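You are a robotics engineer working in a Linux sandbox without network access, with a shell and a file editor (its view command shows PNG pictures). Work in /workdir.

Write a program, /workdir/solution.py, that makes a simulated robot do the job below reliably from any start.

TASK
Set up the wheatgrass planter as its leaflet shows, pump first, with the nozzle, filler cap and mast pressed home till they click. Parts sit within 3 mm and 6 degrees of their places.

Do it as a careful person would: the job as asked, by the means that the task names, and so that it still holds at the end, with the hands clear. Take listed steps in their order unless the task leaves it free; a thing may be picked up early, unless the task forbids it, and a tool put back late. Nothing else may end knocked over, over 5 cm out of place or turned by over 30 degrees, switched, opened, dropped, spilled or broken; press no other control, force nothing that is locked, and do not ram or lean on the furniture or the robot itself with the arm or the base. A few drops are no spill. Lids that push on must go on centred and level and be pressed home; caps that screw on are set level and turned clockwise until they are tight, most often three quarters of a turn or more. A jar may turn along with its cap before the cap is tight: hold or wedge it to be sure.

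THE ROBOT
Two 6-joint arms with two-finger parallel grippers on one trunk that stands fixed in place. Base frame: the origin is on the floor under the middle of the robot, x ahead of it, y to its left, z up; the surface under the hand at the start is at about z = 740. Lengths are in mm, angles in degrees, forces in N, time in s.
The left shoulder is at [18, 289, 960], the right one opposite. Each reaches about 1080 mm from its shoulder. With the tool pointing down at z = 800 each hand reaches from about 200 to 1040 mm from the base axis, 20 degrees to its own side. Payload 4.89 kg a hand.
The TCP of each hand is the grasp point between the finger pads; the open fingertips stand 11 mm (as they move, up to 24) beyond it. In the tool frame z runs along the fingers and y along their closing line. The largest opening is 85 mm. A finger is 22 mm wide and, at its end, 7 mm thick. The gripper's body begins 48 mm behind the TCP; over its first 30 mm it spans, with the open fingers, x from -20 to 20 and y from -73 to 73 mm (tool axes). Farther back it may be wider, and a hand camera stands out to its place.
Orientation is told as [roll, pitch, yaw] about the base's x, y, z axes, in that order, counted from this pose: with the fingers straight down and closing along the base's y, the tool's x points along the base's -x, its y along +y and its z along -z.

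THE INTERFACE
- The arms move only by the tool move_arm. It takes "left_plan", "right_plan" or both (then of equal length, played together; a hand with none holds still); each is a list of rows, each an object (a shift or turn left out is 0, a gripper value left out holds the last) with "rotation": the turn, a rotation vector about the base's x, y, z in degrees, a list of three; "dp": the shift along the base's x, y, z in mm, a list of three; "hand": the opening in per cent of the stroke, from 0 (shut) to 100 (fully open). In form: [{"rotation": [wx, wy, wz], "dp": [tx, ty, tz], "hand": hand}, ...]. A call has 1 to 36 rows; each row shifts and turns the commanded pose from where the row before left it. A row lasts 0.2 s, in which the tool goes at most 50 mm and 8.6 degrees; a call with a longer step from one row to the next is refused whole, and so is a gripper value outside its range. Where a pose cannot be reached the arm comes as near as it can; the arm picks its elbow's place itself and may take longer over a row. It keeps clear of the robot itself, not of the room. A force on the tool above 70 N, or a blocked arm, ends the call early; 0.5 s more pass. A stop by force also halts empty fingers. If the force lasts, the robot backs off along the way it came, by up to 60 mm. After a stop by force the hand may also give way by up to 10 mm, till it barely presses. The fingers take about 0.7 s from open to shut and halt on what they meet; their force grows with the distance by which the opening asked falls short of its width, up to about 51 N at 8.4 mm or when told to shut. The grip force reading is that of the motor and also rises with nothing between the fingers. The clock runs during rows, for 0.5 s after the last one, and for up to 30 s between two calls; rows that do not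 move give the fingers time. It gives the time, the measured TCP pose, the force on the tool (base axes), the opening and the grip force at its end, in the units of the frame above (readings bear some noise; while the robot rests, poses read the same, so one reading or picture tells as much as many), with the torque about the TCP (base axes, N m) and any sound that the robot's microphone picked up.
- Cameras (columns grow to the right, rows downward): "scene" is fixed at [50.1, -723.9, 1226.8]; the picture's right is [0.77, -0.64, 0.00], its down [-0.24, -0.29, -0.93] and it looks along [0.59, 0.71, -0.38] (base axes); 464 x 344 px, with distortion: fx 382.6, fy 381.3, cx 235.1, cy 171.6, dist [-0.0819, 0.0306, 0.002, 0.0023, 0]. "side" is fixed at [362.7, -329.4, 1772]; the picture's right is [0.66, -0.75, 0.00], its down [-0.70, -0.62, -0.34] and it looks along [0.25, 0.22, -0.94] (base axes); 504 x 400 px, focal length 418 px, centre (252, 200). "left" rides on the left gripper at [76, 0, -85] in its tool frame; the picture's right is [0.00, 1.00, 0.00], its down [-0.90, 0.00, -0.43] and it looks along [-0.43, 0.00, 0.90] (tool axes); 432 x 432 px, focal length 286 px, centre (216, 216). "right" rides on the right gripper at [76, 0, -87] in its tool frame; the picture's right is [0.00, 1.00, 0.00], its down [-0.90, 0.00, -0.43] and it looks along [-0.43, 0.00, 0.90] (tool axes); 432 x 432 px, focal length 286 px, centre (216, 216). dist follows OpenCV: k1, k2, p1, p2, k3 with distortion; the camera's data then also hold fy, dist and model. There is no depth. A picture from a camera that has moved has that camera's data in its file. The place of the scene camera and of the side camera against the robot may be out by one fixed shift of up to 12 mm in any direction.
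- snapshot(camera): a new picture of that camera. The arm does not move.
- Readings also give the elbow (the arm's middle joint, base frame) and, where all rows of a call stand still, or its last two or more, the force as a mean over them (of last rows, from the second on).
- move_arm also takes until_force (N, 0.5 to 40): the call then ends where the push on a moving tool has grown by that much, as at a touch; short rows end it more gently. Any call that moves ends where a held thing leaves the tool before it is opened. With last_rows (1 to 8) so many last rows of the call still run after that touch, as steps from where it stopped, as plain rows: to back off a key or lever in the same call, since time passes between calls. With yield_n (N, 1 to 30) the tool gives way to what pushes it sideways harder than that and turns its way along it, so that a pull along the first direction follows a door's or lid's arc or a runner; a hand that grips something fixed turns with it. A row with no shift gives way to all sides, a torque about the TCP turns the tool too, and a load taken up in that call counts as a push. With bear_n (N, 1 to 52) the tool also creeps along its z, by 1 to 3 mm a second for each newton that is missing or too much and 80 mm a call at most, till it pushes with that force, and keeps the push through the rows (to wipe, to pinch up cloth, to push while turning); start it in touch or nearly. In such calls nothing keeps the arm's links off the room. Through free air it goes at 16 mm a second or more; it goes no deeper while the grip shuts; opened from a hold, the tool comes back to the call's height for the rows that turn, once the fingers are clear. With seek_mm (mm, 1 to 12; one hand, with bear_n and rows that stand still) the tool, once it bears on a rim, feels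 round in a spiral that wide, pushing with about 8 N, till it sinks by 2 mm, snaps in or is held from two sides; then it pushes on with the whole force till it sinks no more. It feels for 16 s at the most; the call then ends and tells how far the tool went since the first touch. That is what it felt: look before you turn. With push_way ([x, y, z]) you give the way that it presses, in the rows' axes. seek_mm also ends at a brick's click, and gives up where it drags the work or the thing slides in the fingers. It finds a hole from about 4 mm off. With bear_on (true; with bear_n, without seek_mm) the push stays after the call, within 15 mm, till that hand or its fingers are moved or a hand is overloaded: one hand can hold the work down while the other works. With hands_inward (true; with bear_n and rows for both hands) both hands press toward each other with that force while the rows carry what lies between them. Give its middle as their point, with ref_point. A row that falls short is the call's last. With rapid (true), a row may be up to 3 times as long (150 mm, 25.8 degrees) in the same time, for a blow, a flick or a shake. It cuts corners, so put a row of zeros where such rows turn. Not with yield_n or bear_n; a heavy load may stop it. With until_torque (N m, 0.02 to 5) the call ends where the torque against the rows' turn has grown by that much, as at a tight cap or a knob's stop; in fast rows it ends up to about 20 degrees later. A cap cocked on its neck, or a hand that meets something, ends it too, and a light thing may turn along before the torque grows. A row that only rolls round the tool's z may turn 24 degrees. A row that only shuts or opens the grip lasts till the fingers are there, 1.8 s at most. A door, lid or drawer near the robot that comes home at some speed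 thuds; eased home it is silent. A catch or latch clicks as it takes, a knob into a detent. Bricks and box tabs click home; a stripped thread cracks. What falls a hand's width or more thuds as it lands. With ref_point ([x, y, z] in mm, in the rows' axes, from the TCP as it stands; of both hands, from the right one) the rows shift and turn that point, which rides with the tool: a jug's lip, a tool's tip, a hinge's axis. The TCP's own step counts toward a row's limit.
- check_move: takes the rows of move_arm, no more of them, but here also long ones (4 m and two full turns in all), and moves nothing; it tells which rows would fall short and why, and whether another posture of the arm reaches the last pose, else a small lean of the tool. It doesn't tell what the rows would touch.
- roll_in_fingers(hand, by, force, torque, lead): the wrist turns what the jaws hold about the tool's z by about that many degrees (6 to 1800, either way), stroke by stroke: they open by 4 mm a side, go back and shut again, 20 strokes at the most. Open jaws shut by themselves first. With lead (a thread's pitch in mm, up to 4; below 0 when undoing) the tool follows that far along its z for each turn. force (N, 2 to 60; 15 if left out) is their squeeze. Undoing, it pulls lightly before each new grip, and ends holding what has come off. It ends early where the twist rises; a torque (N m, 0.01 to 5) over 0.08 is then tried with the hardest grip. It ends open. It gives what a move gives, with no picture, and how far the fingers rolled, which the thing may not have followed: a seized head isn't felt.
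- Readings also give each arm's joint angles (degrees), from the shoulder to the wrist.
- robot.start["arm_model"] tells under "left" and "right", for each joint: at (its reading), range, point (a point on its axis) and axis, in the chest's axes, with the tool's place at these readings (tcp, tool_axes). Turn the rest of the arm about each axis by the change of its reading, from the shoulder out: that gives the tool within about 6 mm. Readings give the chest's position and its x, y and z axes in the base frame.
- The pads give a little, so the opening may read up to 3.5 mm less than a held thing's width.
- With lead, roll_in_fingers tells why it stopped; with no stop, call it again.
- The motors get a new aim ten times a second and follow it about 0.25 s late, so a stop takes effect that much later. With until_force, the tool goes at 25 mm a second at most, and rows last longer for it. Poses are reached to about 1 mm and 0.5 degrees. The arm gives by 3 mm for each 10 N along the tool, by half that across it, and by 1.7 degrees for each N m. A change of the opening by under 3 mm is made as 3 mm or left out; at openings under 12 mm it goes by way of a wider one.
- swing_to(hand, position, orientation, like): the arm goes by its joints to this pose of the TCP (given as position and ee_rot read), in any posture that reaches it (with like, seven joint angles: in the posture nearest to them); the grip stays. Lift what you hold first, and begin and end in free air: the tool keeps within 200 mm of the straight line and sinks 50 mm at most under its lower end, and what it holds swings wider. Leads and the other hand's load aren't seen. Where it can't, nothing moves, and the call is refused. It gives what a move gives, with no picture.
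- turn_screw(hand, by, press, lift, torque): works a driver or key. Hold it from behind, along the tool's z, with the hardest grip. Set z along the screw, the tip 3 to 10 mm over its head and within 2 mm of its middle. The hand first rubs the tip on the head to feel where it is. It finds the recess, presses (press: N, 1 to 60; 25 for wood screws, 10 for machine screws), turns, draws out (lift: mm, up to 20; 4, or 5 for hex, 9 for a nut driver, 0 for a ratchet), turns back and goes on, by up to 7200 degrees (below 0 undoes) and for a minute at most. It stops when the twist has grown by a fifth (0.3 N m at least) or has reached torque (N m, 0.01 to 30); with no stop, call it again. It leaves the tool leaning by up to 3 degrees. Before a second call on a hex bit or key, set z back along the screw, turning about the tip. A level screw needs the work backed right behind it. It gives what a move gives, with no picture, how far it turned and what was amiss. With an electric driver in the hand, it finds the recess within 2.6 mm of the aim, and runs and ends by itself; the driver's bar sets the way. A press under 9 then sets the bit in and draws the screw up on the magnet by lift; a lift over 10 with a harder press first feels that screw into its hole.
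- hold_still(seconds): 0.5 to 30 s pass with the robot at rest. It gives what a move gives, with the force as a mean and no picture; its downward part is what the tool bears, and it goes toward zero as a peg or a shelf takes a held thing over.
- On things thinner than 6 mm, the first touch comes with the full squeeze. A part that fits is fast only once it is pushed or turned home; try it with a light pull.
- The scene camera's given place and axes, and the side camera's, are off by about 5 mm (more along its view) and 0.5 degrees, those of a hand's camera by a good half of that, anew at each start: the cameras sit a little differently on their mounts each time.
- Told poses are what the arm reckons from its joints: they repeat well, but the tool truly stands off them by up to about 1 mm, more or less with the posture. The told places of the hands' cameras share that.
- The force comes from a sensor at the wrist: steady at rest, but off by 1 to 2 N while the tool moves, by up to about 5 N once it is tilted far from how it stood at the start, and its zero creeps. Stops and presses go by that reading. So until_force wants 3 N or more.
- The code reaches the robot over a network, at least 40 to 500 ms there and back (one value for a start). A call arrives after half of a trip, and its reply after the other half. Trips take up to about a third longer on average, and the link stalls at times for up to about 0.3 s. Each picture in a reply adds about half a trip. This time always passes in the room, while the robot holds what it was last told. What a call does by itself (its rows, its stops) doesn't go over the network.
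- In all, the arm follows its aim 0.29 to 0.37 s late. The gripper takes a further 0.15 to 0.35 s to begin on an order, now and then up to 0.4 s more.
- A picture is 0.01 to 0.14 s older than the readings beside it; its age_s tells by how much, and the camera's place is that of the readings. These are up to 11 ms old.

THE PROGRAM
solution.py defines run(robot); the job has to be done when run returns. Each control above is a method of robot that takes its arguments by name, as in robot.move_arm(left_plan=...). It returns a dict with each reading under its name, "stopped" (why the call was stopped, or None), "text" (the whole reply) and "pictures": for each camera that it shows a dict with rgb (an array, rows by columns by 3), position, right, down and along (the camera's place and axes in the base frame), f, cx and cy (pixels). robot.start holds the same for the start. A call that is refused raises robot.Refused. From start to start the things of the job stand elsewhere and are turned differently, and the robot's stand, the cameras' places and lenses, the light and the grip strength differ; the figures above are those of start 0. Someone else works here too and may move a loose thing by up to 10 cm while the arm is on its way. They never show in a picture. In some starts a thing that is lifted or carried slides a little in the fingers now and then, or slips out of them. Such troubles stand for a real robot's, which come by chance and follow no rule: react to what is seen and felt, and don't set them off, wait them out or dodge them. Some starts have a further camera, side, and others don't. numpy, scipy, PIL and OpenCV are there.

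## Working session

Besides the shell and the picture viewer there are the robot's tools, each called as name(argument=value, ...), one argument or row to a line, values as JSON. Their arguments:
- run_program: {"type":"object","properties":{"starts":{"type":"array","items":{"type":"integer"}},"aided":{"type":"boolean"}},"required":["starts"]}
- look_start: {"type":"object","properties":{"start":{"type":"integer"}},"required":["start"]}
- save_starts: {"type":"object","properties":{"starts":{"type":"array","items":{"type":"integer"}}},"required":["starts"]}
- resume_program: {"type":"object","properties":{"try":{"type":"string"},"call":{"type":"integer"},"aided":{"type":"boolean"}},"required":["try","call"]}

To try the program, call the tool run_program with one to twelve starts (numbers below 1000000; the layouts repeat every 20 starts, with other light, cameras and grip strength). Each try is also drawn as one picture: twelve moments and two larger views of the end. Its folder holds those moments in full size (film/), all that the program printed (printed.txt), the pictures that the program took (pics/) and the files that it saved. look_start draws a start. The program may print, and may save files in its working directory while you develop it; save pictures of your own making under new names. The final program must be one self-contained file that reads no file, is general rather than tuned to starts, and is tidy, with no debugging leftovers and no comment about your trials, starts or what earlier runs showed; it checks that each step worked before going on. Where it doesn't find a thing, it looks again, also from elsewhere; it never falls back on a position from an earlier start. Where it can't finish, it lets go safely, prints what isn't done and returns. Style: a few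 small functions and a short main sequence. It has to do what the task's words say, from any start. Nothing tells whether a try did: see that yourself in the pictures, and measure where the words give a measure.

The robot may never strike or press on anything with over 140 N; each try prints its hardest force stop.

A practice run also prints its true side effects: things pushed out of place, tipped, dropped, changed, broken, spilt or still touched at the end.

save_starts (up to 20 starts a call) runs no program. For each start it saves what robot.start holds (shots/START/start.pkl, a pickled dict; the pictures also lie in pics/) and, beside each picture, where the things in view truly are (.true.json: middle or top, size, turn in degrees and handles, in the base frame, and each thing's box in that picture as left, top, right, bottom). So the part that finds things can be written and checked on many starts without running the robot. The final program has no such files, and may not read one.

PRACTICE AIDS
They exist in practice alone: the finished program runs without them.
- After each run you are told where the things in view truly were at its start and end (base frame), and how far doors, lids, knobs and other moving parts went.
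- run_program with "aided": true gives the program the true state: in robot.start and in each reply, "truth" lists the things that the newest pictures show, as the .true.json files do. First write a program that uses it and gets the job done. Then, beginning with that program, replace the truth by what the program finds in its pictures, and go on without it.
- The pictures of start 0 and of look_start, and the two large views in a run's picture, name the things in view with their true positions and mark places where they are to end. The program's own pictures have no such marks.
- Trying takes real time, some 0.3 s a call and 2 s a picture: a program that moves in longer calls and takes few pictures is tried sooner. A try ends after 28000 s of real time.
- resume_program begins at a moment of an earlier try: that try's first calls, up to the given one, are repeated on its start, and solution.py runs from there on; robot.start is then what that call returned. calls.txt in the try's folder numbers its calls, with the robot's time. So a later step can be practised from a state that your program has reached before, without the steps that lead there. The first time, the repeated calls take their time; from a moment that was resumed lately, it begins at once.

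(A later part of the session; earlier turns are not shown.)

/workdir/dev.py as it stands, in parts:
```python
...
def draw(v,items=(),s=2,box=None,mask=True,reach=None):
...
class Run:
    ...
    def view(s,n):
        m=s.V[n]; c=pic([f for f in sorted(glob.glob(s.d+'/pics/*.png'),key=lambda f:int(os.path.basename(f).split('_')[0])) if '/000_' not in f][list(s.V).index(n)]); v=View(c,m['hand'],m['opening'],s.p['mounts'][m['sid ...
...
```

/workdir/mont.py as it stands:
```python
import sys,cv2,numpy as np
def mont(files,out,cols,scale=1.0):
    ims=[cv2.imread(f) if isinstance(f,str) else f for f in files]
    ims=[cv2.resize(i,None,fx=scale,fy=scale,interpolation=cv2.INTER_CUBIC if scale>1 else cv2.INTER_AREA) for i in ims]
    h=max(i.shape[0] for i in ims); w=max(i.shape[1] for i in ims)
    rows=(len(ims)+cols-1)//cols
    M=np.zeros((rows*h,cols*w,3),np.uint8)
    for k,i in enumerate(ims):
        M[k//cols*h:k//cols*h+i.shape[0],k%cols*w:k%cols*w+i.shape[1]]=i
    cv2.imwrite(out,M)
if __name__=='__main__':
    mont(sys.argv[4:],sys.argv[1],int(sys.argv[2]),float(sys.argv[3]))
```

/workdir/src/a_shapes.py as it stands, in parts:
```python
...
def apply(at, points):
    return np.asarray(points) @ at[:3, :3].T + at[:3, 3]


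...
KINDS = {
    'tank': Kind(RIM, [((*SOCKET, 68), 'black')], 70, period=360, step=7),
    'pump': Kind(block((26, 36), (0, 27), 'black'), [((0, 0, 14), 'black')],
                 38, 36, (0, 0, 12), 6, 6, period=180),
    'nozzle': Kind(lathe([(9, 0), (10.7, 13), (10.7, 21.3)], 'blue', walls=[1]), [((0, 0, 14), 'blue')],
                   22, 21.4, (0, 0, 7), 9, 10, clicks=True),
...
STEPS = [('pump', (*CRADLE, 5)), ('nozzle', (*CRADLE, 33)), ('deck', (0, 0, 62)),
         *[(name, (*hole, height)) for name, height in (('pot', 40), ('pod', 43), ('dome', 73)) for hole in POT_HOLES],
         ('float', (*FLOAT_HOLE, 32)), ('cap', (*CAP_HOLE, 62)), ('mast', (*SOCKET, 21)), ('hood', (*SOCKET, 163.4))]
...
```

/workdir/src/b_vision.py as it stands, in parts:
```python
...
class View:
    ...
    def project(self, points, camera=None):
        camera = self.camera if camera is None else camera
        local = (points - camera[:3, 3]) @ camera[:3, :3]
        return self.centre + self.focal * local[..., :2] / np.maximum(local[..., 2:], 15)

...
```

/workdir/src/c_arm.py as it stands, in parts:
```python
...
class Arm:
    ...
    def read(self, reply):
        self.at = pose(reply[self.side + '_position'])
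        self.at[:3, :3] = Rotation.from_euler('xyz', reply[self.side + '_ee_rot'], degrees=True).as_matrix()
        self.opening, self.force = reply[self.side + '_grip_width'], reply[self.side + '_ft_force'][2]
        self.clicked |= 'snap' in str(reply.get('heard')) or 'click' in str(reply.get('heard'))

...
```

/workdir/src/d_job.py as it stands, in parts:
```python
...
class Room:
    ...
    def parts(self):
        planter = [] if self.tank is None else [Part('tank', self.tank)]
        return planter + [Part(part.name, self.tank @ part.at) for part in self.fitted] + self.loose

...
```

```bash
cd /workdir && cat src/d_job.py
```

```text
# ---------------------------------------------------------------- the room

@dataclass(eq=False)
class Part:
    name: str
    at: np.ndarray

    @property
    def kind(self):
        return KINDS[self.name]

    def points(self):
        kind = self.kind
        tops = [(*kind.grip[:2], kind.height)] if self.name != 'deck' else [(-32, y, 30) for y in range(-24, 25, 8)]
        return apply(self.at, np.vstack([kind.shape[:, :3], tops]))


def gaps(boxes, at, points):
    """For each box of a hand, swept upwards, the distance to the nearest of some points."""
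    local = (points[np.linalg.norm(points[:, :2] - at[:2, 3], axis=1) < 230] - at[:3, 3]) @ at[:3, :3]
    beyond = np.maximum(np.maximum(boxes[:, None, ::2] - local, (local - boxes[:, None, 1::2]) * (1, 1, 0)), 0)
    return np.linalg.norm(beyond, axis=2).min(1, initial=99)


class Room:
    """What is known of the table and the things on it."""
    AREA = (300, 1060, -470, 520)

    def __init__(self):
        self.table = 740.
        self.tank = None
        self.loose = []
        self.fitted = []        # parts with their poses in the planter's frame
        self.clutter = np.zeros((0, 3))

    def parts(self):
        planter = [] if self.tank is None else [Part('tank', self.tank)]
        return planter + [Part(part.name, self.tank @ part.at) for part in self.fitted] + self.loose

    def obstacles(self, but=None):
        points = np.vstack([np.zeros((0, 3))] + [part.points() for part in self.parts() if part is not but])
        return np.unique((points / 2).round() * 2, axis=0)

    def covers(self, points, margin=0., but=None):
        """Which points lie over or next to a known thing."""
        covered = np.zeros(len(points), bool)
        for part in self.parts():
            if part is not but:
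                local = part.kind.shape[:, :2]
                offsets = apply(np.linalg.inv(part.at), points * (1, 1, 0) + UP * part.at[2, 3])[:, :2]
                covered |= ((offsets > local.min(0) - margin) & (offsets < local.max(0) + margin)).all(1)
        return covered

    def risk(self, boxes, at, obstacles, wanted):
        """A cost that is 1 for a touch and falls by the factor e for each wanted gap."""
        return (np.exp(-gaps(boxes, at, obstacles) / wanted).max()
                + .1 * np.exp(-gaps(boxes, at, self.clutter) / 12).sum() / 3)


# ---------------------------------------------------------------- the job

class Job:
    def __init__(self, robot):
        self.arms = [Arm(robot, side) for side in ('left', 'right')]
        self.room = Room()
        self.busy = None

    # ------------------------------------------------------------ getting about

    def park(self, arm):
        arm.rise(self.room.table + 230)
        arm.move(pose((430, 430 * arm.sign, self.room.table + 300)))

    def take_arm(self, arm):
        """Makes an arm the one that works, with the other one out of its way."""
        if self.busy not in (None, arm):
            self.park(self.busy)
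        self.busy = arm
        return arm

    def travel(self, arm, goal, load=None, but=None):
        """Goes up, across and down to a goal by a way that clears all things. load is a box in the hand."""
        boxes = np.vstack([hand_boxes(arm.opening)] + ([load] if load is not None else []))
        obstacles, start, routes = self.room.obstacles(but), arm.aim, []
        near = min(start[0, 3], goal[0, 3])
        for extra in range(0, 240, 20):
            height = max(start[2, 3], goal[2, 3]) + extra
            up, over = (arm.drawn_in(moved(at, UP * (height - at[2, 3]))) for at in (start, goal))
            for via in ([], [moved(at, (near - at[0, 3], 0, 0)) for at in (up, over) if at[0, 3] > near + 40]):
                way = [up, *via, over]
                risks = [self.room.risk(boxes, at, obstacles, 8) for a, b in zip(way, way[1:])
                         for at in arm.between(a, b, np.linspace(0, 1, 14))]
                routes.append((max(risks) + np.mean(risks) + extra / 600 + .02 * len(via), way))
            if extra / 600 > min(cost for cost, _ in routes):
                break
        way = min(routes, key=lambda route: route[0])[1]
        if way[0][2, 3] > start[2, 3] + 70:
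            way.insert(0, arm.drawn_in(moved(start, UP * 60)))
        arm.move(*way, goal)

    # ------------------------------------------------------------ finding things

    def sweep(self, arm):
        """Pictures of an arm's half of the table."""
        views = []
        for x, y, pitch in ((420, 230, 0), (600, 230, 0), (800, 230, -8), (600, 40, 0)):
            arm.move(pose((x, 50 + y * arm.sign, self.room.table + 290), turn=(0, pitch, 0)))
            views.append(arm.look())
        return views

    def look_at(self, arm, point, distance, yaw=0, pitch=0):
        """A picture with a point a little above its middle."""
        at = pose(yaw=yaw, turn=(0, pitch, 0))
        arm.move(moved(at, point + apply(at, np.array([76, 0, -86]) + np.array([-.34, 0, .94]) * distance)))
        return arm.look()

    def feel_table(self, arm, deck):
        """Measures the table's height by a light touch on the deck's handle."""
        top = deck @ pose((*HANDLE, KINDS['deck'].height + fingertip(0)))
        arm.open_to(0)
        arm.move(moved(top, UP * 170), moved(top, UP * 12))
        if arm.lower(24, 4):
            self.room.table = deck[2, 3] + arm.at[2, 3] - top[2, 3]
        arm.rise(top[2, 3] + 200)
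        arm.open_to(85)

    def survey(self):
        """Calibrates both cameras on the deck and finds all things."""
        room, kind, views, deck = self.room, KINDS['deck'], [], None
        for arm in self.arms:
            arm.rise(room.table + 290)
            self.park(arm)
        for arm in self.arms:
            sweep = self.sweep(self.take_arm(arm))
            if deck is None:
                hits = search(kind, stances(kind, pose(UP * room.table)), room.AREA, sweep, 1)
                if not hits or hits[0][0] < .4:
                    raise Trouble('the deck is not to be seen')
                deck = hits[0][1]
            close = [self.look_at(arm, deck[:3, 3], *way) for way in ((330, 0, -28), (300, 80), (300, -80), (300,))]
            if not views:
                deck = calibrate(sweep + close, deck, 10)[1]
                self.feel_table(arm, deck)
                deck[2, 3] = room.table
            arm.mount, deck = calibrate(sweep + close, deck, 0)
            views += sweep
        room.loose = [Part('deck', deck)]
        print('table %.1f' % room.table, *[arm.mount.round(1) for arm in self.arms])
        self.find_all(views)

    def find_all(self, views):
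        room, flat = self.room, pose(UP * self.room.table)
        names = [name for name, _ in STEPS]
        hits = search(KINDS['tank'], stances(KINDS['tank'], flat, 24), room.AREA, views, 2, room.covers)
        if not hits or hits[0][0] < .4:
            raise Trouble('the tank is not to be seen')
        room.tank = hits[0][1]
        for name in ('mast', 'hood', 'pot', 'pod', 'dome', 'float', 'cap', 'nozzle', 'pump'):
            kind, count = KINDS[name], names.count(name)
            hits = search(kind, stances(kind, flat), room.AREA, views, count + 2, lambda points: room.covers(points, 4))
            room.loose += [Part(name, at) for value, at in hits[:count] if value > .42]
            print(name, ' '.join('%.2f' % value for value, _ in hits))
        grid = np.stack(np.meshgrid(np.arange(280, 1120, 6), np.arange(-560, 620, 6), [room.table]), -1).reshape(-1, 3)
        grid = grid[cluttered(views, grid) & ~room.covers(grid, 22)]
        grid[:, 2] += np.where(grid[:, 0] > room.loose[0].at[0, 3] + 60, 270, 130)
        room.clutter = grid

    # ------------------------------------------------------------ picking

    def plan_grasp(self, part):
        """The arm, the hand's pose and its opening for the safest way to take a part."""
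        kind, room = part.kind, self.room
        arm = min(self.arms, key=lambda arm: arm.wrist(part.at)[1] - 60 * (arm is self.busy))
        obstacles, options = room.obstacles(part), []
        for yaw in range(kind.grip_yaw, 360, 180 if kind.period else 10):
            for lean in (0, -8, 8, -16, 16, -24, 24):
                for spare in (16, 9):
                    at = part.at @ pose(kind.grip, yaw) @ pose(turn=(0, lean, 0)) @ pose(UP * fingertip(kind.width))
                    at = moved(at, UP * 11 * np.sin(np.radians(abs(lean))))
                    if arm.reaches(at) and arm.reaches(moved(at, UP * 50)):
                        cost = room.risk(hand_boxes(kind.width + spare), at, obstacles, 5)
                        turn = abs(arm.winding(at)) + (0 if kind.period else 30)
                        options.append((cost + abs(lean) / 20 + turn / 2000 + .08 * (spare < 16), at, kind.width + spare))
            
        if not options:
            raise Trouble(f'the {part.name} is out of reach')
        return (arm, *min(options, key=lambda option: option[0])[1:])

    def refind(self, part, view):
        """Updates a part's pose from a close picture; tells whether it is there."""
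        kind = part.kind
        tries = [fit(kind.shape, part.at @ pose(yaw=yaw), [view], LEVEL[:3 if kind.period else 2]) for yaw in ((0, 90) if kind.period == 180 else (0,))]
        value, at = max(((score(kind.shape, at, [view]), at) for at in tries), key=lambda hit: hit[0])
        print(f'  {part.name} close {value:.2f} shift', (at - part.at)[:2, 3].round(1))
        if value > .5:
            part.at = at
        return value > .5

    def hunt(self, arm, name, near, part=None):
        """Looks for a part around a place, and then all over the table."""
        room, kind = self.room, KINDS[name]
        if part in room.loose:
            room.loose.remove(part)
        arm.rise(room.table + 200)
        arm.open_to(85)
        for views, area in self.lookouts(arm, near):
            hits = search(kind, stances(kind, pose(UP * room.table)), area, views, 2, room.covers)
            print('  hunt', name, [(round(value, 2), at[:2, 3].round()) for value, at in hits])
            if hits and hits[0][0] > .55:
                room.loose.append(Part(name, hits[0][1]))
                return room.loose[-1]
        raise Trouble(f'the {name} is not to be seen')

    def lookouts(self, arm, near):
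        if near is not None:
            views = []
            for shift in (-60, 60):
                self.travel(arm, arm.drawn_in(pose((near[0, 3] + 10, near[1, 3] + shift, self.room.table + 240))))
                views.append(arm.look())
            yield views, around(near, 150)
        views = []
        for arm in sorted(self.arms, key=lambda arm: arm is not self.busy):
            self.take_arm(arm).rise(self.room.table + 290)
            views += self.sweep(arm)
        yield views, self.room.AREA

    def pick(self, part):
        """Takes a part; gives the arm and the part's pose in its hand."""
        kind = part.kind
        for _ in range(5):
            arm, grasp, opening = self.plan_grasp(part)
            self.take_arm(arm).open_to(opening)
            rise = kind.height - kind.grip[2] + 14
            self.travel(arm, moved(grasp, UP * rise))
            before = part.at
            if not self.refind(part, arm.look()):
                part = self.hunt(arm, part.name, part.at, part)
            elif apart(before, part.at) < 6 and abs(wrap(yaw_of(part.at) - yaw_of(before))) < 20:
                grasp = part.at @ np.linalg.inv(before) @ grasp
                arm.settle(moved(grasp, UP * rise))
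                if not arm.lower(arm.aim[2, 3] - grasp[2, 3]) or arm.at[2, 3] < grasp[2, 3] + 1.5:
                    arm.open_to(kind.width - kind.squeeze)
                    if -4.5 < arm.opening - kind.width < 2.5:
                        held = np.linalg.inv(arm.at) @ part.at
                        held[1, 3] -= apply(held, kind.grip)[1]
                        self.room.loose.remove(part)
                        return arm, held
                    arm.open_to(opening)
                arm.rise(grasp[2, 3] + rise)
        raise Trouble(f'the {part.name} could not be taken')

    # ------------------------------------------------------------ placing

    def planter_shape(self):
        deck = any(part.name == 'deck' for part in self.room.fitted)
        return np.vstack([RIM, placed(DECK, pose(UP * 62))]) if deck else RIM

    def sight_planter(self, view):
        room = self.room
        for part in room.fitted:
            if part.name not in ('pump', 'nozzle', 'deck'):
                view.hide(Part(part.name, room.tank @ part.at).points())
        shape = self.planter_shape()
        at = fit(shape, room.tank, [view])
        value = score(shape, at, [view])
        print(f'  planter {value:.2f} shift', (at - room.tank)[:2, 3].round(1), round(yaw_of(at), 1))
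        if value > .35:
            room.tank = at
        return value > .35

    def plan_place(self, arm, name, seat, held):
        """The part's pose in the planter's frame for which the hand has most room."""
        kind, room = KINDS[name], self.room
        obstacles, options = room.obstacles(), []
        yaws = range(0, 360, kind.period) if kind.period else yaw_of(held) + np.arange(0, 360, 15)
        for yaw in yaws:
            at = room.tank @ pose(seat, yaw) @ np.linalg.inv(held)
            if arm.reaches(at):
                cost = room.risk(hand_boxes(kind.width + 7), at, obstacles, 3)
                options.append((cost + abs(wrap(yaw_of(at) - yaw_of(room.tank))) / 500, yaw))
        if not options:
            raise Trouble(f'the hand cannot bring the {name} to its place')
        return pose(seat, min(options)[1])

    def place(self, arm, name, seat, held):
        kind, room = KINDS[name], self.room
        target = self.plan_place(arm, name, seat, held)
        inside = apply(held, kind.shape[:, :3] * (1, 1, 0))
        load = np.stack([inside.min(0), inside.max(0)], 1).ravel()

        def hand(rise):
            return moved(room.tank @ target @ np.linalg.inv(held), UP * rise)

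        over = hand(max(kind.entry + 25, room.table + 190 - hand(0)[2, 3]))
        self.travel(arm, over, load)
        view = arm.look()
        print('  HELD', held.round(3).tolist())
        seen = fit(kind.shape, arm.at @ held, [view], np.diag([0, 0, 8, 0, 0, 0])[2:3], (8, 3, 1.5))
        print(f'  held {score(kind.shape, arm.at @ held, [view]):.2f} {score(kind.shape, seen, [view]):.2f}',
              (seen - arm.at @ held)[:3, 3].round(1))
        view.hide(Part(name, arm.at @ held).points())
        self.sight_planter(view)
        arm.move(moved(hand(0), UP * (over[2, 3] - hand(0)[2, 3])))
        arm.settle(hand(kind.entry + 12))
        arm.clicked = False
        touched = arm.lower(kind.entry + 14)
        print('  touch', touched, (arm.at - hand(0))[:3, 3].round(1))
        if kind.clicks or arm.at[2, 3] - hand(0)[2, 3] > 2.5:
            arm.press(35 if kind.clicks else 8, 10)
            print('  press', arm.clicked, (arm.at - hand(0))[:3, 3].round(1))
            if not arm.clicked and arm.at[2, 3] - hand(0)[2, 3] > 2.5:
                arm.press(35 if kind.clicks else 9, 10, seek_mm=4)
                print('  seek', arm.clicked, (arm.at - hand(0))[:3, 3].round(1))
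        arm.open_to(kind.width + 7)
        arm.rise(max(room.table + 190, arm.at[2, 3] + kind.height - kind.grip[2] + 30))
        room.fitted.append(Part(name, target))
        view = arm.look()
        print(f'  seated {score(kind.shape, room.tank @ target, [view]):.2f}')

    def install(self, name, seat):
        room = self.room
        for _ in range(5):
            known = [part for part in room.loose if part.name == name]
            part = min(known, key=lambda part: part.at[1, 3]) if known else self.hunt(self.busy, name, None)
            arm, held = self.pick(part)
            try:
                return self.place(arm, name, seat, held)
            except Dropped:
                print('  dropped at', arm.at[:3, 3].round())
                self.hunt(arm, name, arm.at @ held)
        raise Trouble(f'the {name} kept slipping')


def run(robot):
    job = Job(robot)
    try:
        job.survey()
        for name, seat in STEPS:
            print(name, seat)
            job.install(name, seat)
    except Trouble as trouble:
        print('Not done:', trouble)
    job.park(job.busy)
```

```bash
cd /workdir && cat dev.py lg.sh calls.py; ls; ls runs
```

```text
import glob,json,sys,time,os,numpy as np,cv2
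from mont import mont
src=''.join(open(f).read() for f in sorted(glob.glob('/workdir/src/[a-y]_*.py')))
exec(compile(src,'solution','exec'))
def pic(f):
    f=f.replace('.png','').replace('.json','')
    c=json.load(open(f+'.json')); c['rgb']=cv2.imread(f+'.png')[:,:,::-1].copy(); return c
def handpose(p,r):
    m=pose(p); m[:3,:3]=Rotation.from_euler('xyz',r,degrees=True).as_matrix(); return m
def view_of(f,w=85,mount=np.zeros(6)):
    c=pic(f); h='left' if 'left' in f else 'right'
    A=np.stack([c['right'],c['down'],c['along']],1)
    B=np.stack([[0,1,0],[.9,0,.43]/np.hypot(.9,.43),[.43,0,-.9]/np.hypot(.9,.43)],1)
    H=np.eye(4); H[:3,:3]=Rotation.from_matrix(A@B.T).as_matrix(); H[:3,3]=np.array(c['position'])-H[:3,:3]@[-76,0,86]
    v=View(c,H,w,mount); v.rgb=c['rgb']; v.name=f; return v
def draw(v,items=(),s=2,box=None,mask=True,reach=None):
    im=cv2.resize(v.rgb[:,:,::-1],None,fx=s,fy=s,interpolation=cv2.INTER_CUBIC)
    if mask:
        cs,_=cv2.findContours(cv2.resize(v.free,None,fx=s,fy=s,interpolation=cv2.INTER_NEAREST),cv2.RETR_LIST,cv2.CHAIN_APPROX_SIMPLE); cv2.drawContours(im,cs,-1,(0,255,255),1)
    for shape,at in items:
        sh=placed(shape,at)
        P=v.project(outline(sh,np.zeros((1,3)),v)[1])
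        for u,w in P*s:
            if abs(u)<5000 and abs(w)<5000: cv2.circle(im,(int(u),int(w)),1,(0,0,255),-1)
        if reach:
            for u,w in edges(sh,v,reach)[1]*s: cv2.circle(im,(int(u),int(w)),1,(0,255,0),-1)
    if box is not None: im=im[max(box[1],0)*s:box[3]*s,max(box[0],0)*s:box[2]*s]
    return im
import pickle
class Run:
    def __init__(s,d):
        s.d=d=glob.glob(f'/workdir/runs/{d}*')[0]; s.calls=json.load(open(d+'/calls.json')); s.p=pickle.load(open(d+'/views.pkl','rb')); s.V={v['n']:v for v in s.p['views']}
    def view(s,n):
        m=s.V[n]; c=pic([f for f in sorted(glob.glob(s.d+'/pics/*.png'),key=lambda f:int(os.path.basename(f).split('_')[0])) if '/000_' not in f][list(s.V).index(n)]); v=View(c,m['hand'],m['opening'],s.p['mounts'][m['side']]); v.rgb=c['rgb']; v.parts=pickle.loads(m['room']); v.truth=s.calls[n-1].get('truth'); v.n=n; return v
def helds(R):
    log=open(R.d+'/log.txt').read().split('\n'); out=[]; name=None; names=[]
    for l in log:
        if l[:1].isalpha() and '(' in l: name=l.split()[0]
        names.append(name)
    for c in R.calls:
        if c['name']=='snapshot' and c['log']+1<len(log) and 'HELD' in log[c['log']+1]:
            out.append((names[c['log']],c['n'],np.array(eval(log[c['log']+1][7:]))))
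    return out
#!/bin/sh
# compact log: one line per part
grep -v -e '\[pic' -e HELD /workdir/runs/$1*/log.txt | sed 's/  */ /g; s/\[ /[/g; s/; stopped None//' | awk '/^[a-zA-Z]/{printf "\n%s",$0;next}{printf " |%s",$0}'; echo
import json,sys
C=json.load(open(sys.argv[1]+'/calls.json')); a,b=int(sys.argv[2]),int(sys.argv[3])
for c in C[a-1:b]:
    if c['name']=='snapshot': print(c['n'],'snap',c['kw']['camera'],c.get('time')); continue
    h='left' if any('left' in k for k in c['kw']) else 'right'
    print(c['n'],h[0],{k.replace(h+'_plan','n'):v for k,v in c['kw'].items() if k!='push_way'},c[h+'_position'],c[h+'_ee_rot'],'F',c[h+'_ft_force'],'w',c[h+'_grip_width'],c[h+'_finger_force'],c.get('heard') or '',(c['stopped'] or '')[:40],c['time'])
__pycache__
build.sh
c1.py
c2.py
calls.py
cam.py
dev.py
fitdev.py
hL.npy
lg.sh
lib0.py
m1.py
m2.py
m3.py
mont.py
pf.py
pics
proto.py
runs
shots
show_truth.py
solution.py
src
start0
t1.py
t2.py
t3.py
t4.py
t5.py
t6.py
t7.py
v
002_start0
003_start0
004_start0
005_start0
006_start0
007_start0
008_start20
008_start21
008_start22
008_start23
009_start21
009_start22
010_start21
010_start22
011_start21
011_start22
```

```bash
cd /workdir && ./lg.sh 011_start21; ./lg.sh 011_start22; ls runs/011_start21 runs/011_start21/film; ls v | head -80; cat mont.py
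```

```text
table 739.6 [-1. 0.5 0.2 0.1 0.2 0.2] [1.7 -0. 0.7 0.2 -0.1 -0.1]
mast 0.77 0.30 0.25
hood 0.88 0.54 0.50
pot 0.99 0.98 0.86 0.86 0.43 0.37
pod 0.83 0.76 0.70 0.65 0.41 0.29
dome 1.00 0.90 0.78 0.49 0.30 0.27
float 0.99 0.33 0.32
cap 1.00 0.38 0.27
nozzle 0.97 0.28 0.16
pump 0.75 0.56 0.35
pump (-24, 0, 5) | pump close 0.77 shift [0.1 0.1] | held 0.77 1.00 [0. 0. -2.1] | planter 0.59 shift [0.2 -0.2] 0.0 | touch False [0.4 0.4 0.2] | seated 0.37
nozzle (-24, 0, 33) | nozzle close 0.98 shift [1.1 1.7] | held 0.66 0.98 [0. 0. -3.1] | planter 0.66 shift [0.1 -0. ] -0.0 | touch True [1. 0.3 8.1] | [74 heard snap] | press True [1.5 0.7 -3.9] | seated 0.90
deck (0, 0, 62) | deck close 1.00 shift [-0.2 -0.3] | held 0.97 0.97 [0. 0. 1.4] | planter 0.00 shift [0. 0.] -0.0 | touch True [-0.1 -0.4 5.3] | press False [-0.1 0.1 0.1] | seated 1.00
pot (14, -96, 40) | pot close 0.98 shift [-0.1 0.6] | held 0.35 0.67 [0. 0. -5.7] | planter 0.91 shift [0.5 0.3] 0.0 | touch True [0.2 -0.3 5.8] | press False [0.3 -0.1 5.8] | seek False [-0.5 -1.4 1.5] | seated 0.60
pot (14, -32, 40) | pot close 0.96 shift [0.3 0.7] | held 0.65 0.66 [0. 0. 0.2] | planter 1.00 shift [-0.8 -0.5] 0.0 | touch True [0.4 -0.2 -0.4] | seated 0.59
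pot (14, 32, 40) | pot close 0.96 shift [-0.2 -0.1] | held 0.63 0.63 [0. 0. 0.1] | planter 0.99 shift [0.3 -0.2] 0.0 | touch True [0.1 0.7 -0.5] | seated 0.90
pot (14, 96, 40) | pot close 0.91 shift [0.4 0.3] | held 0.69 0.69 [0. 0. -0.9] | planter 0.97 shift [-0.2 0.1] 0.1 | touch True [-0.1 0.8 -0.1] | seated 0.93
pod (14, -96, 43) | pod close 0.84 shift [-0.8 0.8] | held 0.66 0.67 [0. 0. 0.1] | planter 0.91 shift [0. -0.] 0.0 | touch True [0. 0.7 0.5] | seated 0.14
pod (14, -32, 43) | pod close 0.94 shift [-0.8 0.7] | held 0.63 0.63 [0. 0. -0.2] | planter 0.99 shift [-0.2 -0. ] 0.0 | touch True [-0.4 -0.6 1.7] | seated 0.18
pod (14, 32, 43) | pod close 0.84 shift [-0.8 0.6] | held 0.59 0.64 [0. 0. 0.3] | planter 1.00 shift [0.3 -0.2] -0.0 | touch True [-0. 0.5 0.6] | seated 0.18
pod (14, 96, 43) | pod close 0.93 shift [-0.6 0.2] | held 0.70 0.70 [0. 0. 0.3] | planter 0.94 shift [0.3 0.3] 0.1 | touch True [-0.4 0.2 1. ] | seated 0.20
dome (14, -96, 73) | dome close 0.84 shift [-0.6 -0.4] | held 0.31 0.35 [0. 0. 0.3] | planter 0.93 shift [-0.6 -0.1] 0.1 | touch False [-0.3 -0.3 -0.3] | seated 0.22
dome (14, -32, 73) | dome close 0.85 shift [-0.5 0.4] | held 0.43 0.38 [0. 0. -0.1] | planter 1.00 shift [0.2 0.5] 0.1 | touch True [-0.2 0.6 -0.5] | seated 0.38
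dome (14, 32, 73) | dome close 0.75 shift [0.5 -0.7] | held 0.45 0.42 [0. 0. -0.5] | planter 0.96 shift [-0.3 -0. ] 0.2 | touch False [0.2 -0.3 -0. ] | seated 0.39
dome (14, 96, 73) | dome close 0.79 shift [-0. -0.5] | held 0.45 0.48 [0. 0. -1.1] | planter 0.96 shift [0.5 -0.3] 0.2 | touch True [0.3 0.3 -0.2] | seated 0.26
float (-32, -64, 32) | float close 0.94 shift [-0.6 0.5] | held 1.00 1.00 [0. 0. 0.5] | planter 0.80 shift [0.2 -0.2] 0.2 | touch True [0.1 -0.1 0.1] | seated 0.77
cap (-32, 64, 62) | cap close 1.00 shift [-0.1 0.6] | held 0.87 0.87 [0. 0. -0.8] | planter 0.64 shift [-0.1 -0. ] 0.1 | touch True [0.1 0.9 1.4] | [339 heard snap] | press True [0.5 0.8 -2.5] | seated 0.87
mast (69, 0, 21) | mast close 0.70 shift [-0.2 -0.1] | held 0.05 0.05 [0. 0. 0.3] | planter 0.87 shift [-0.3 0.3] 0.2 | touch True [0.2 0.2 7.2] | [360 heard snap] | press True [0.7 0.4 5.4] | seated 0.11
hood (69, 0, 163.4) | hood close 0.93 shift [-1.3 -0.1] | held 0.89 0.88 [0. 0. -1.7] | planter 0.39 shift [0.2 0.1] 0.2 | touch True [0.7 0.3 6.6] | press False [0.7 0.3 6.6] | [380 heard None; stopped stopped in row 10 (left hand): it sank and bears again, or is held from two sides; the commanded pose is now the measured one] | seek False [1.4 1.6 6.6] | seated 0.60

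table 740.3 [1.3 0.3 3. 0.2 0.4 0.1] [-0.3 0.6 -1.1 0.2 -0.1 -0.2]
mast 0.71 0.46 0.37
hood 0.81 0.49 0.33
pot 0.88 0.85 0.83 0.82 0.50 0.44
pod 0.93 0.88 0.88 0.86 0.34 0.28
dome 0.91 0.85 0.83 0.81 0.42 0.17
float 0.96 0.53 0.51
cap 0.97 0.41 0.31
nozzle 1.00 0.42 0.16
pump 0.69 0.50 0.22
pump (-24, 0, 5) | pump close 0.68 shift [-0.1 -0.4] | held 0.77 1.00 [0. 0. -2.6] | planter 0.72 shift [-0. -0.5] 0.0 | touch True [0.4 -0.1 5.1] | press False [0.7 0.1 0. ] | seated 0.47
nozzle (-24, 0, 33) | nozzle close 0.98 shift [-0.8 1.1] | held 0.69 0.69 [0. 0. 1.1] | planter 0.74 shift [-0.4 0.3] 0.0 | touch True [0.3 -0. 7.1] | [76 heard snap] | press True [1.8 1. -5. ] | seated 0.98
deck (0, 0, 62) | deck close 1.00 shift [-0.4 0.4] | held 1.00 0.99 [0. 0. -1.4] | planter 0.00 shift [0. 0.] 0.0 | touch True [0.7 0.3 -0.1] | seated 1.00
pot (14, -96, 40) | pot close 0.00 shift [0. 0.] | hunt pot [((0.79), ([521., -243.])), ((0.31), ([517., -225.]))] | pot close 0.91 shift [-0.2 0.1] | held 0.69 0.69 [0. 0. 0.3] | planter 0.95 shift [0.2 -0.3] -0.1 | touch True [0.6 -0.2 -0.3] | seated 0.60
pot (14, -32, 40) | pot close 0.93 shift [-0.3 0.2] | held 0.70 0.72 [0. 0. -0.1] | planter 0.99 shift [0.1 -0.1] -0.0 | touch True [0.8 -0.1 0. ] | seated 0.52
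pot (14, 32, 40) | pot close 0.98 shift [-0. 0.3] | held 0.70 0.70 [0. 0. -0.] | planter 0.96 shift [0. -0.2] -0.0 | touch True [0.4 -0.2 -0.1] | seated 0.81
pot (14, 96, 40) | pot close 0.96 shift [-0.1 -0.1] | held 0.69 0.69 [0. 0. -0.4] | planter 0.96 shift [0.1 0.1] 0.0 | touch True [0.1 0.2 -0.2] | seated 0.98
pod (14, -96, 43) | pod close 0.98 shift [-0.5 0.2] | held 0.69 0.63 [0. 0. -0.4] | planter 0.93 shift [-0.2 0.2] 0.0 | touch True [-0.2 -0.1 0.5] | seated 0.19
pod (14, -32, 43) | pod close 0.92 shift [-0.2 0.7] | held 0.63 0.63 [0. 0. 0.] | planter 0.99 shift [-0.1 -0.2] -0.0 | touch True [0.1 -0. 0.2] | seated 0.13
pod (14, 32, 43) | pod close 0.97 shift [-0.9 0.1] | held 0.63 0.61 [0. 0. -0.3] | planter 0.97 shift [0.3 -0.1] -0.0 | touch True [0.4 -0.2 1.3] | seated 0.22
pod (14, 96, 43) | pod close 0.98 shift [-0.3 -0.1] | held 0.63 0.62 [0. 0. -0.3] | planter 0.95 shift [-0.3 0.2] -0.1 | touch True [0. -0.2 0.4] | seated 0.21
dome (14, -96, 73) | dome close 0.85 shift [-0.2 -0.3] | held 0.38 0.37 [0. 0. -0.1] | planter 0.94 shift [0.8 0.2] 0.0 | touch True [-0.2 -0.1 -0.2] | seated 0.10
dome (14, -32, 73) | dome close 0.55 shift [-0.5 0.3] | held 0.30 0.25 [0. 0. -0.2] | planter 1.00 shift [-0.1 -0.2] 0.0 | touch True [0. 0. -0.2] | seated 0.15
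dome (14, 32, 73) | dome close 0.72 shift [-0.4 -0.3] | held 0.29 0.29 [0. 0. -0.1] | planter 0.97 shift [-0.2 0.3] -0.0 | touch True [-0.1 -0.1 -0.1] | seated 0.25
dome (14, 96, 73) | dome close 0.91 shift [0.7 -0.6] | held 0.50 0.48 [0. 0. -0.3] | planter 0.90 shift [0. 0.] -0.0 | touch True [-0.3 -0.4 -0.2] | seated 0.23
float (-32, -64, 32) | float close 0.98 shift [-0.6 0.4] | held 0.94 0.94 [0. 0. -0.2] | planter 0.79 shift [-0.2 -0.3] 0.1 | touch True [-0.4 0.2 0.1] | seated 0.91
cap (-32, 64, 62) | cap close 1.00 shift [0.2 0.2] | held 0.99 0.99 [0. 0. -0.3] | planter 0.65 shift [-0.4 0. ] -0.0 | touch True [0.2 0.2 1.2] | [340 heard snap] | press True [0.5 0.5 -2.9] | seated 0.87
mast (69, 0, 21) | mast close 0.74 shift [-0.9 0.2] | held 0.05 0.05 [0. 0. -0.7] | planter 0.94 shift [0.5 0.3] -0.0 | touch True [0.1 0.2 7.7] | [361 heard snap] | press True [0.4 -0.1 5.7] | seated 0.14
hood (69, 0, 163.4) | hood close 0.64 shift [-0.2 0.4] | held 0.28 0.24 [0. 0. 0.8] | planter 0.48 shift [0.9 0.1] -0.1 | touch True [-0.1 -0.3 23.8] | press False [-0.4 0.1 23.5] | [383 heard None; stopped stopped in row 10 (left hand): it sank and bears again, or is held from two sides; the commanded pose is now the measured one] | seek False [0.4 1. 6.8] | seated 0.16
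runs/011_start21:
calls.json
calls.txt
film
film.png
log.txt
pics
printed.txt
solution.py
views.pkl

runs/011_start21/film:
00_0s.png
01_24s.png
02_50s.png
03_106s.png
04_134s.png
05_177s.png
06_219s.png
07_290s.png
08_359s.png
09_471s.png
10_583s.png
11_692s.png
a.png
b.png
c.png
import sys,cv2,numpy as np
def mont(files,out,cols,scale=1.0):
    ims=[cv2.imread(f) if isinstance(f,str) else f for f in files]
    ims=[cv2.resize(i,None,fx=scale,fy=scale,interpolation=cv2.INTER_CUBIC if scale>1 else cv2.INTER_AREA) for i in ims]
    h=max(i.shape[0] for i in ims); w=max(i.shape[1] for i in ims)
    rows=(len(ims)+cols-1)//cols
    M=np.zeros((rows*h,cols*w,3),np.uint8)
    for k,i in enumerate(ims):
        M[k//cols*h:k//cols*h+i.shape[0],k%cols*w:k%cols*w+i.shape[1]]=i
    cv2.imwrite(out,M)
if __name__=='__main__':
    mont(sys.argv[4:],sys.argv[1],int(sys.argv[2]),float(sys.argv[3]))
```

View /workdir/start0/pics/000_scene.png

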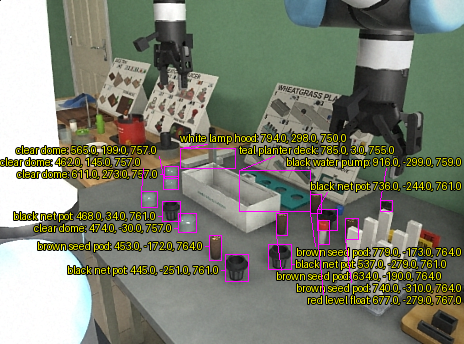

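View /workdir/runs/011_start22/film.png

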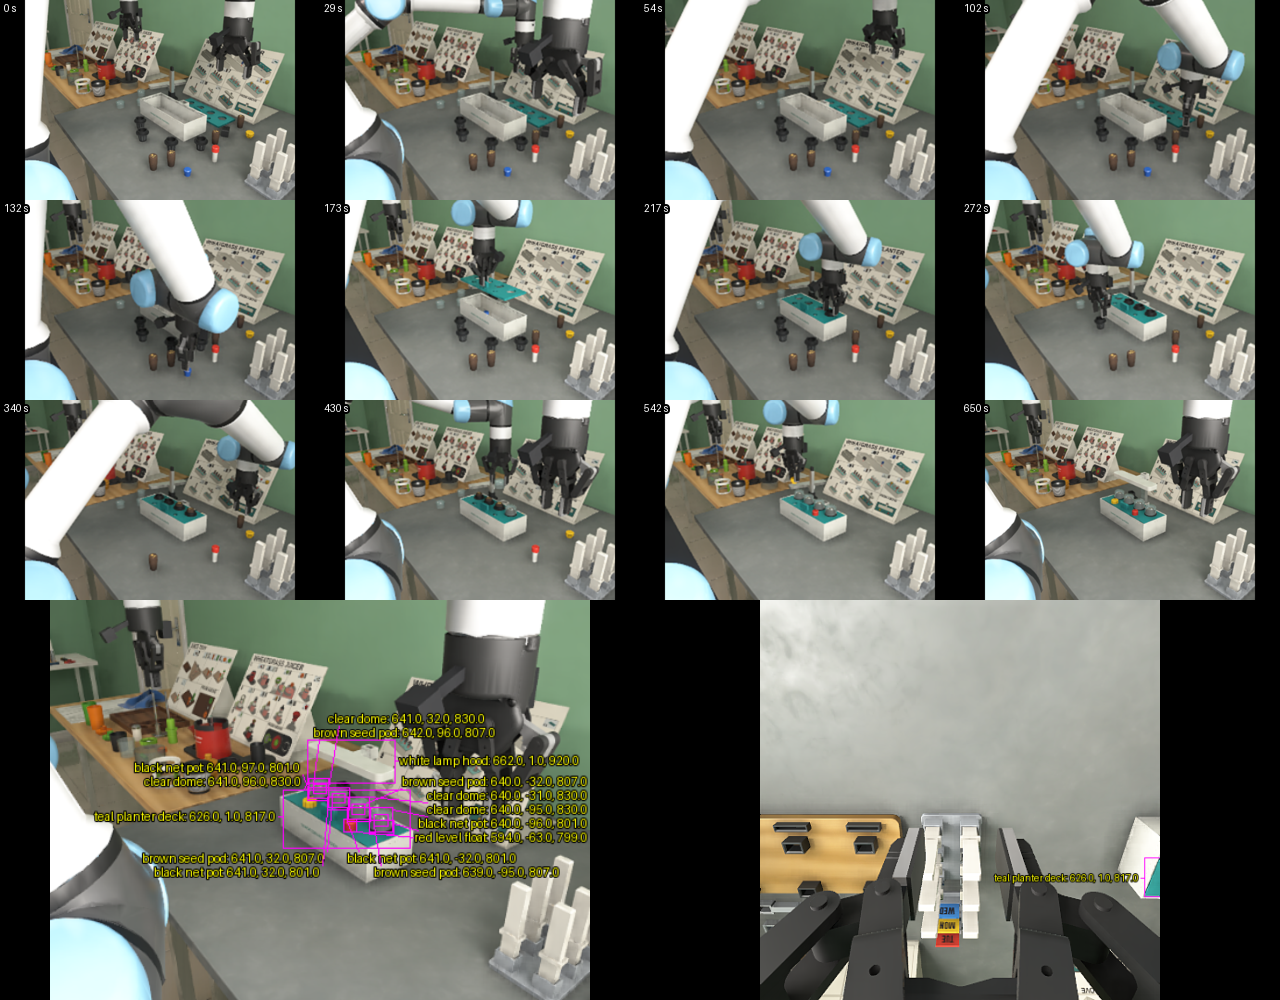

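```bash
cd /workdir && cat runs/011_start22/printed.txt | cut -c1-600; ls shots; ls runs/003_start0/pics | head -60; python3 calls.py runs/011_start22 372 390
```

```text
  seek False [0.4 1.  6.8]
  seated 0.16 | calls 388 real 831 s
0
1
10
11
12
13
14
15
16
17
18
19
2
3
4
5
6
7
8
9
000_left.json
000_left.png
000_right.json
000_right.png
000_scene.json
000_scene.png
000_side.json
000_side.png
005_left.json
005_left.png
007_left.json
007_left.png
009_left.json
009_left.png
012_left.json
012_left.png
017_left.json
017_left.png
022_left.json
022_left.png
024_left.json
024_left.png
029_left.json
029_left.png
031_left.json
031_left.png
036_left.json
036_left.png
041_left.json
041_left.png
043_left.json
043_left.png
048_left.json
048_left.png
053_left.json
053_left.png
058_left.json
058_left.png
063_left.json
063_left.png
068_left.json
068_left.png
070_left.json
070_left.png
076_right.json
076_right.png
079_right.json
079_right.png
083_right.json
083_right.png
086_right.json
086_right.png
091_right.json
091_right.png
093_right.json
093_right.png
098_right.json
098_right.png
100_right.json
100_right.png
372 l {'n': 1} [861.5, 282.6, 798.9] [0.2, 0.0, 74.2] F [-0.1, -0.9, 0.8] w 44.8 0.1   603.2
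373 l {'n': 9, 'until_force': 5} [861.1, 281.9, 766.4] [0.1, 0.0, 74.2] F [-0.2, -0.5, 0.5] w 44.8 0.1   605.6
374 l {'n': 1} [861.0, 281.9, 766.5] [0.1, 0.1, 74.2] F [-0.3, -0.1, 0.1] w 28.4 38.9   607.1
375 l {'n': 36} [694.5, 167.2, 994.4] [-0.1, 0.0, -29.4] F [0.0, 0.2, -0.5] w 28.4 38.3   615.1
376 l {'n': 28} [694.2, -0.3, 974.5] [0.1, 0.3, -179.9] F [-0.1, -0.3, 0.0] w 28.4 38.3   621.4
377 snap left None
378 l {'n': 1} [695.1, -0.8, 974.5] [0.1, 0.3, 179.6] F [0.0, 0.2, -0.7] w 28.4 38.3   622.5
379 l {'n': 1} [695.1, -0.9, 961.4] [0.1, 0.3, 179.6] F [-0.7, -0.6, -0.3] w 28.4 38.2   623.4
380 l {'n': 9, 'until_force': 5} [694.7, -1.1, 953.7] [0.1, 0.2, 179.6] F [-2.3, -0.7, 0.1] w 28.4 38.0  stopped in row 4 (left hand): the force  624.7
381 l {'n': 10, 'bear_n': 8} [694.5, -0.7, 953.4] [0.1, 0.2, 179.6] F [-4.2, -1.8, 7.1] w 28.4 38.6   627.4
382 l {'n': 1} [694.4, -0.7, 953.4] [0.1, 0.3, 179.6] F [-2.2, -0.5, 2.2] w 28.4 38.0   628.2
383 l {'n': 10, 'bear_n': 9, 'seek_mm': 4} [695.2, 0.2, 936.7] [0.4, 0.6, 178.6] F [-0.5, 0.2, 1.0] w 28.4 38.3  stopped in row 10 (left hand): it sank a 638.2
384 l {'n': 1} [695.2, 0.2, 936.7] [0.4, 0.6, 178.6] F [-0.3, 1.5, 0.2] w 28.4 38.3   639.0
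385 l {'n': 1} [695.1, -0.2, 936.8] [0.4, 0.6, 178.6] F [-0.4, -0.4, 0.1] w 36.0 0.1   640.7
386 l {'n': 2} [694.7, 0.2, 984.1] [0.4, 0.6, 178.6] F [0.0, 0.2, 0.1] w 36.0 0.0   641.8
387 snap left None
388 l {'n': 35} [429.6, 430.3, 1040.7] [-0.1, -0.1, -0.2] F [-0.1, -0.8, 1.2] w 36.0 0.0   649.5
```

```bash
cd /workdir && cat > t8.py <<'E'
from dev import *
ims=[]
for r in ('011_start21','011_start22'):
    R=Run(r); log=open(R.d+'/log.txt').read().split('\n')
    k=0
    for c in R.calls:
        if c['name']=='snapshot' and c['log']+1<len(log) and 'seated' in log[c['log']+1]:
            name,seat=STEPS[k]; k+=1
            if k in (1,2,4,8,12,13,16,17,18,19):
                v=R.view(c['n']); tank=dict(v.parts[:1])['tank']
                p=v.project(apply(tank,np.add(seat,(0,0,KINDS[name].height*(1 if name=='mast' else .6)))))
                x,y=p.astype(int); 
                im=draw(v,[],2,(x-60,y-60,x+60,y+60),mask=False); ims.append(im)
mont(ims,'v/a.png',5)
E
python3 t8.py
```

```text
(no output)
```

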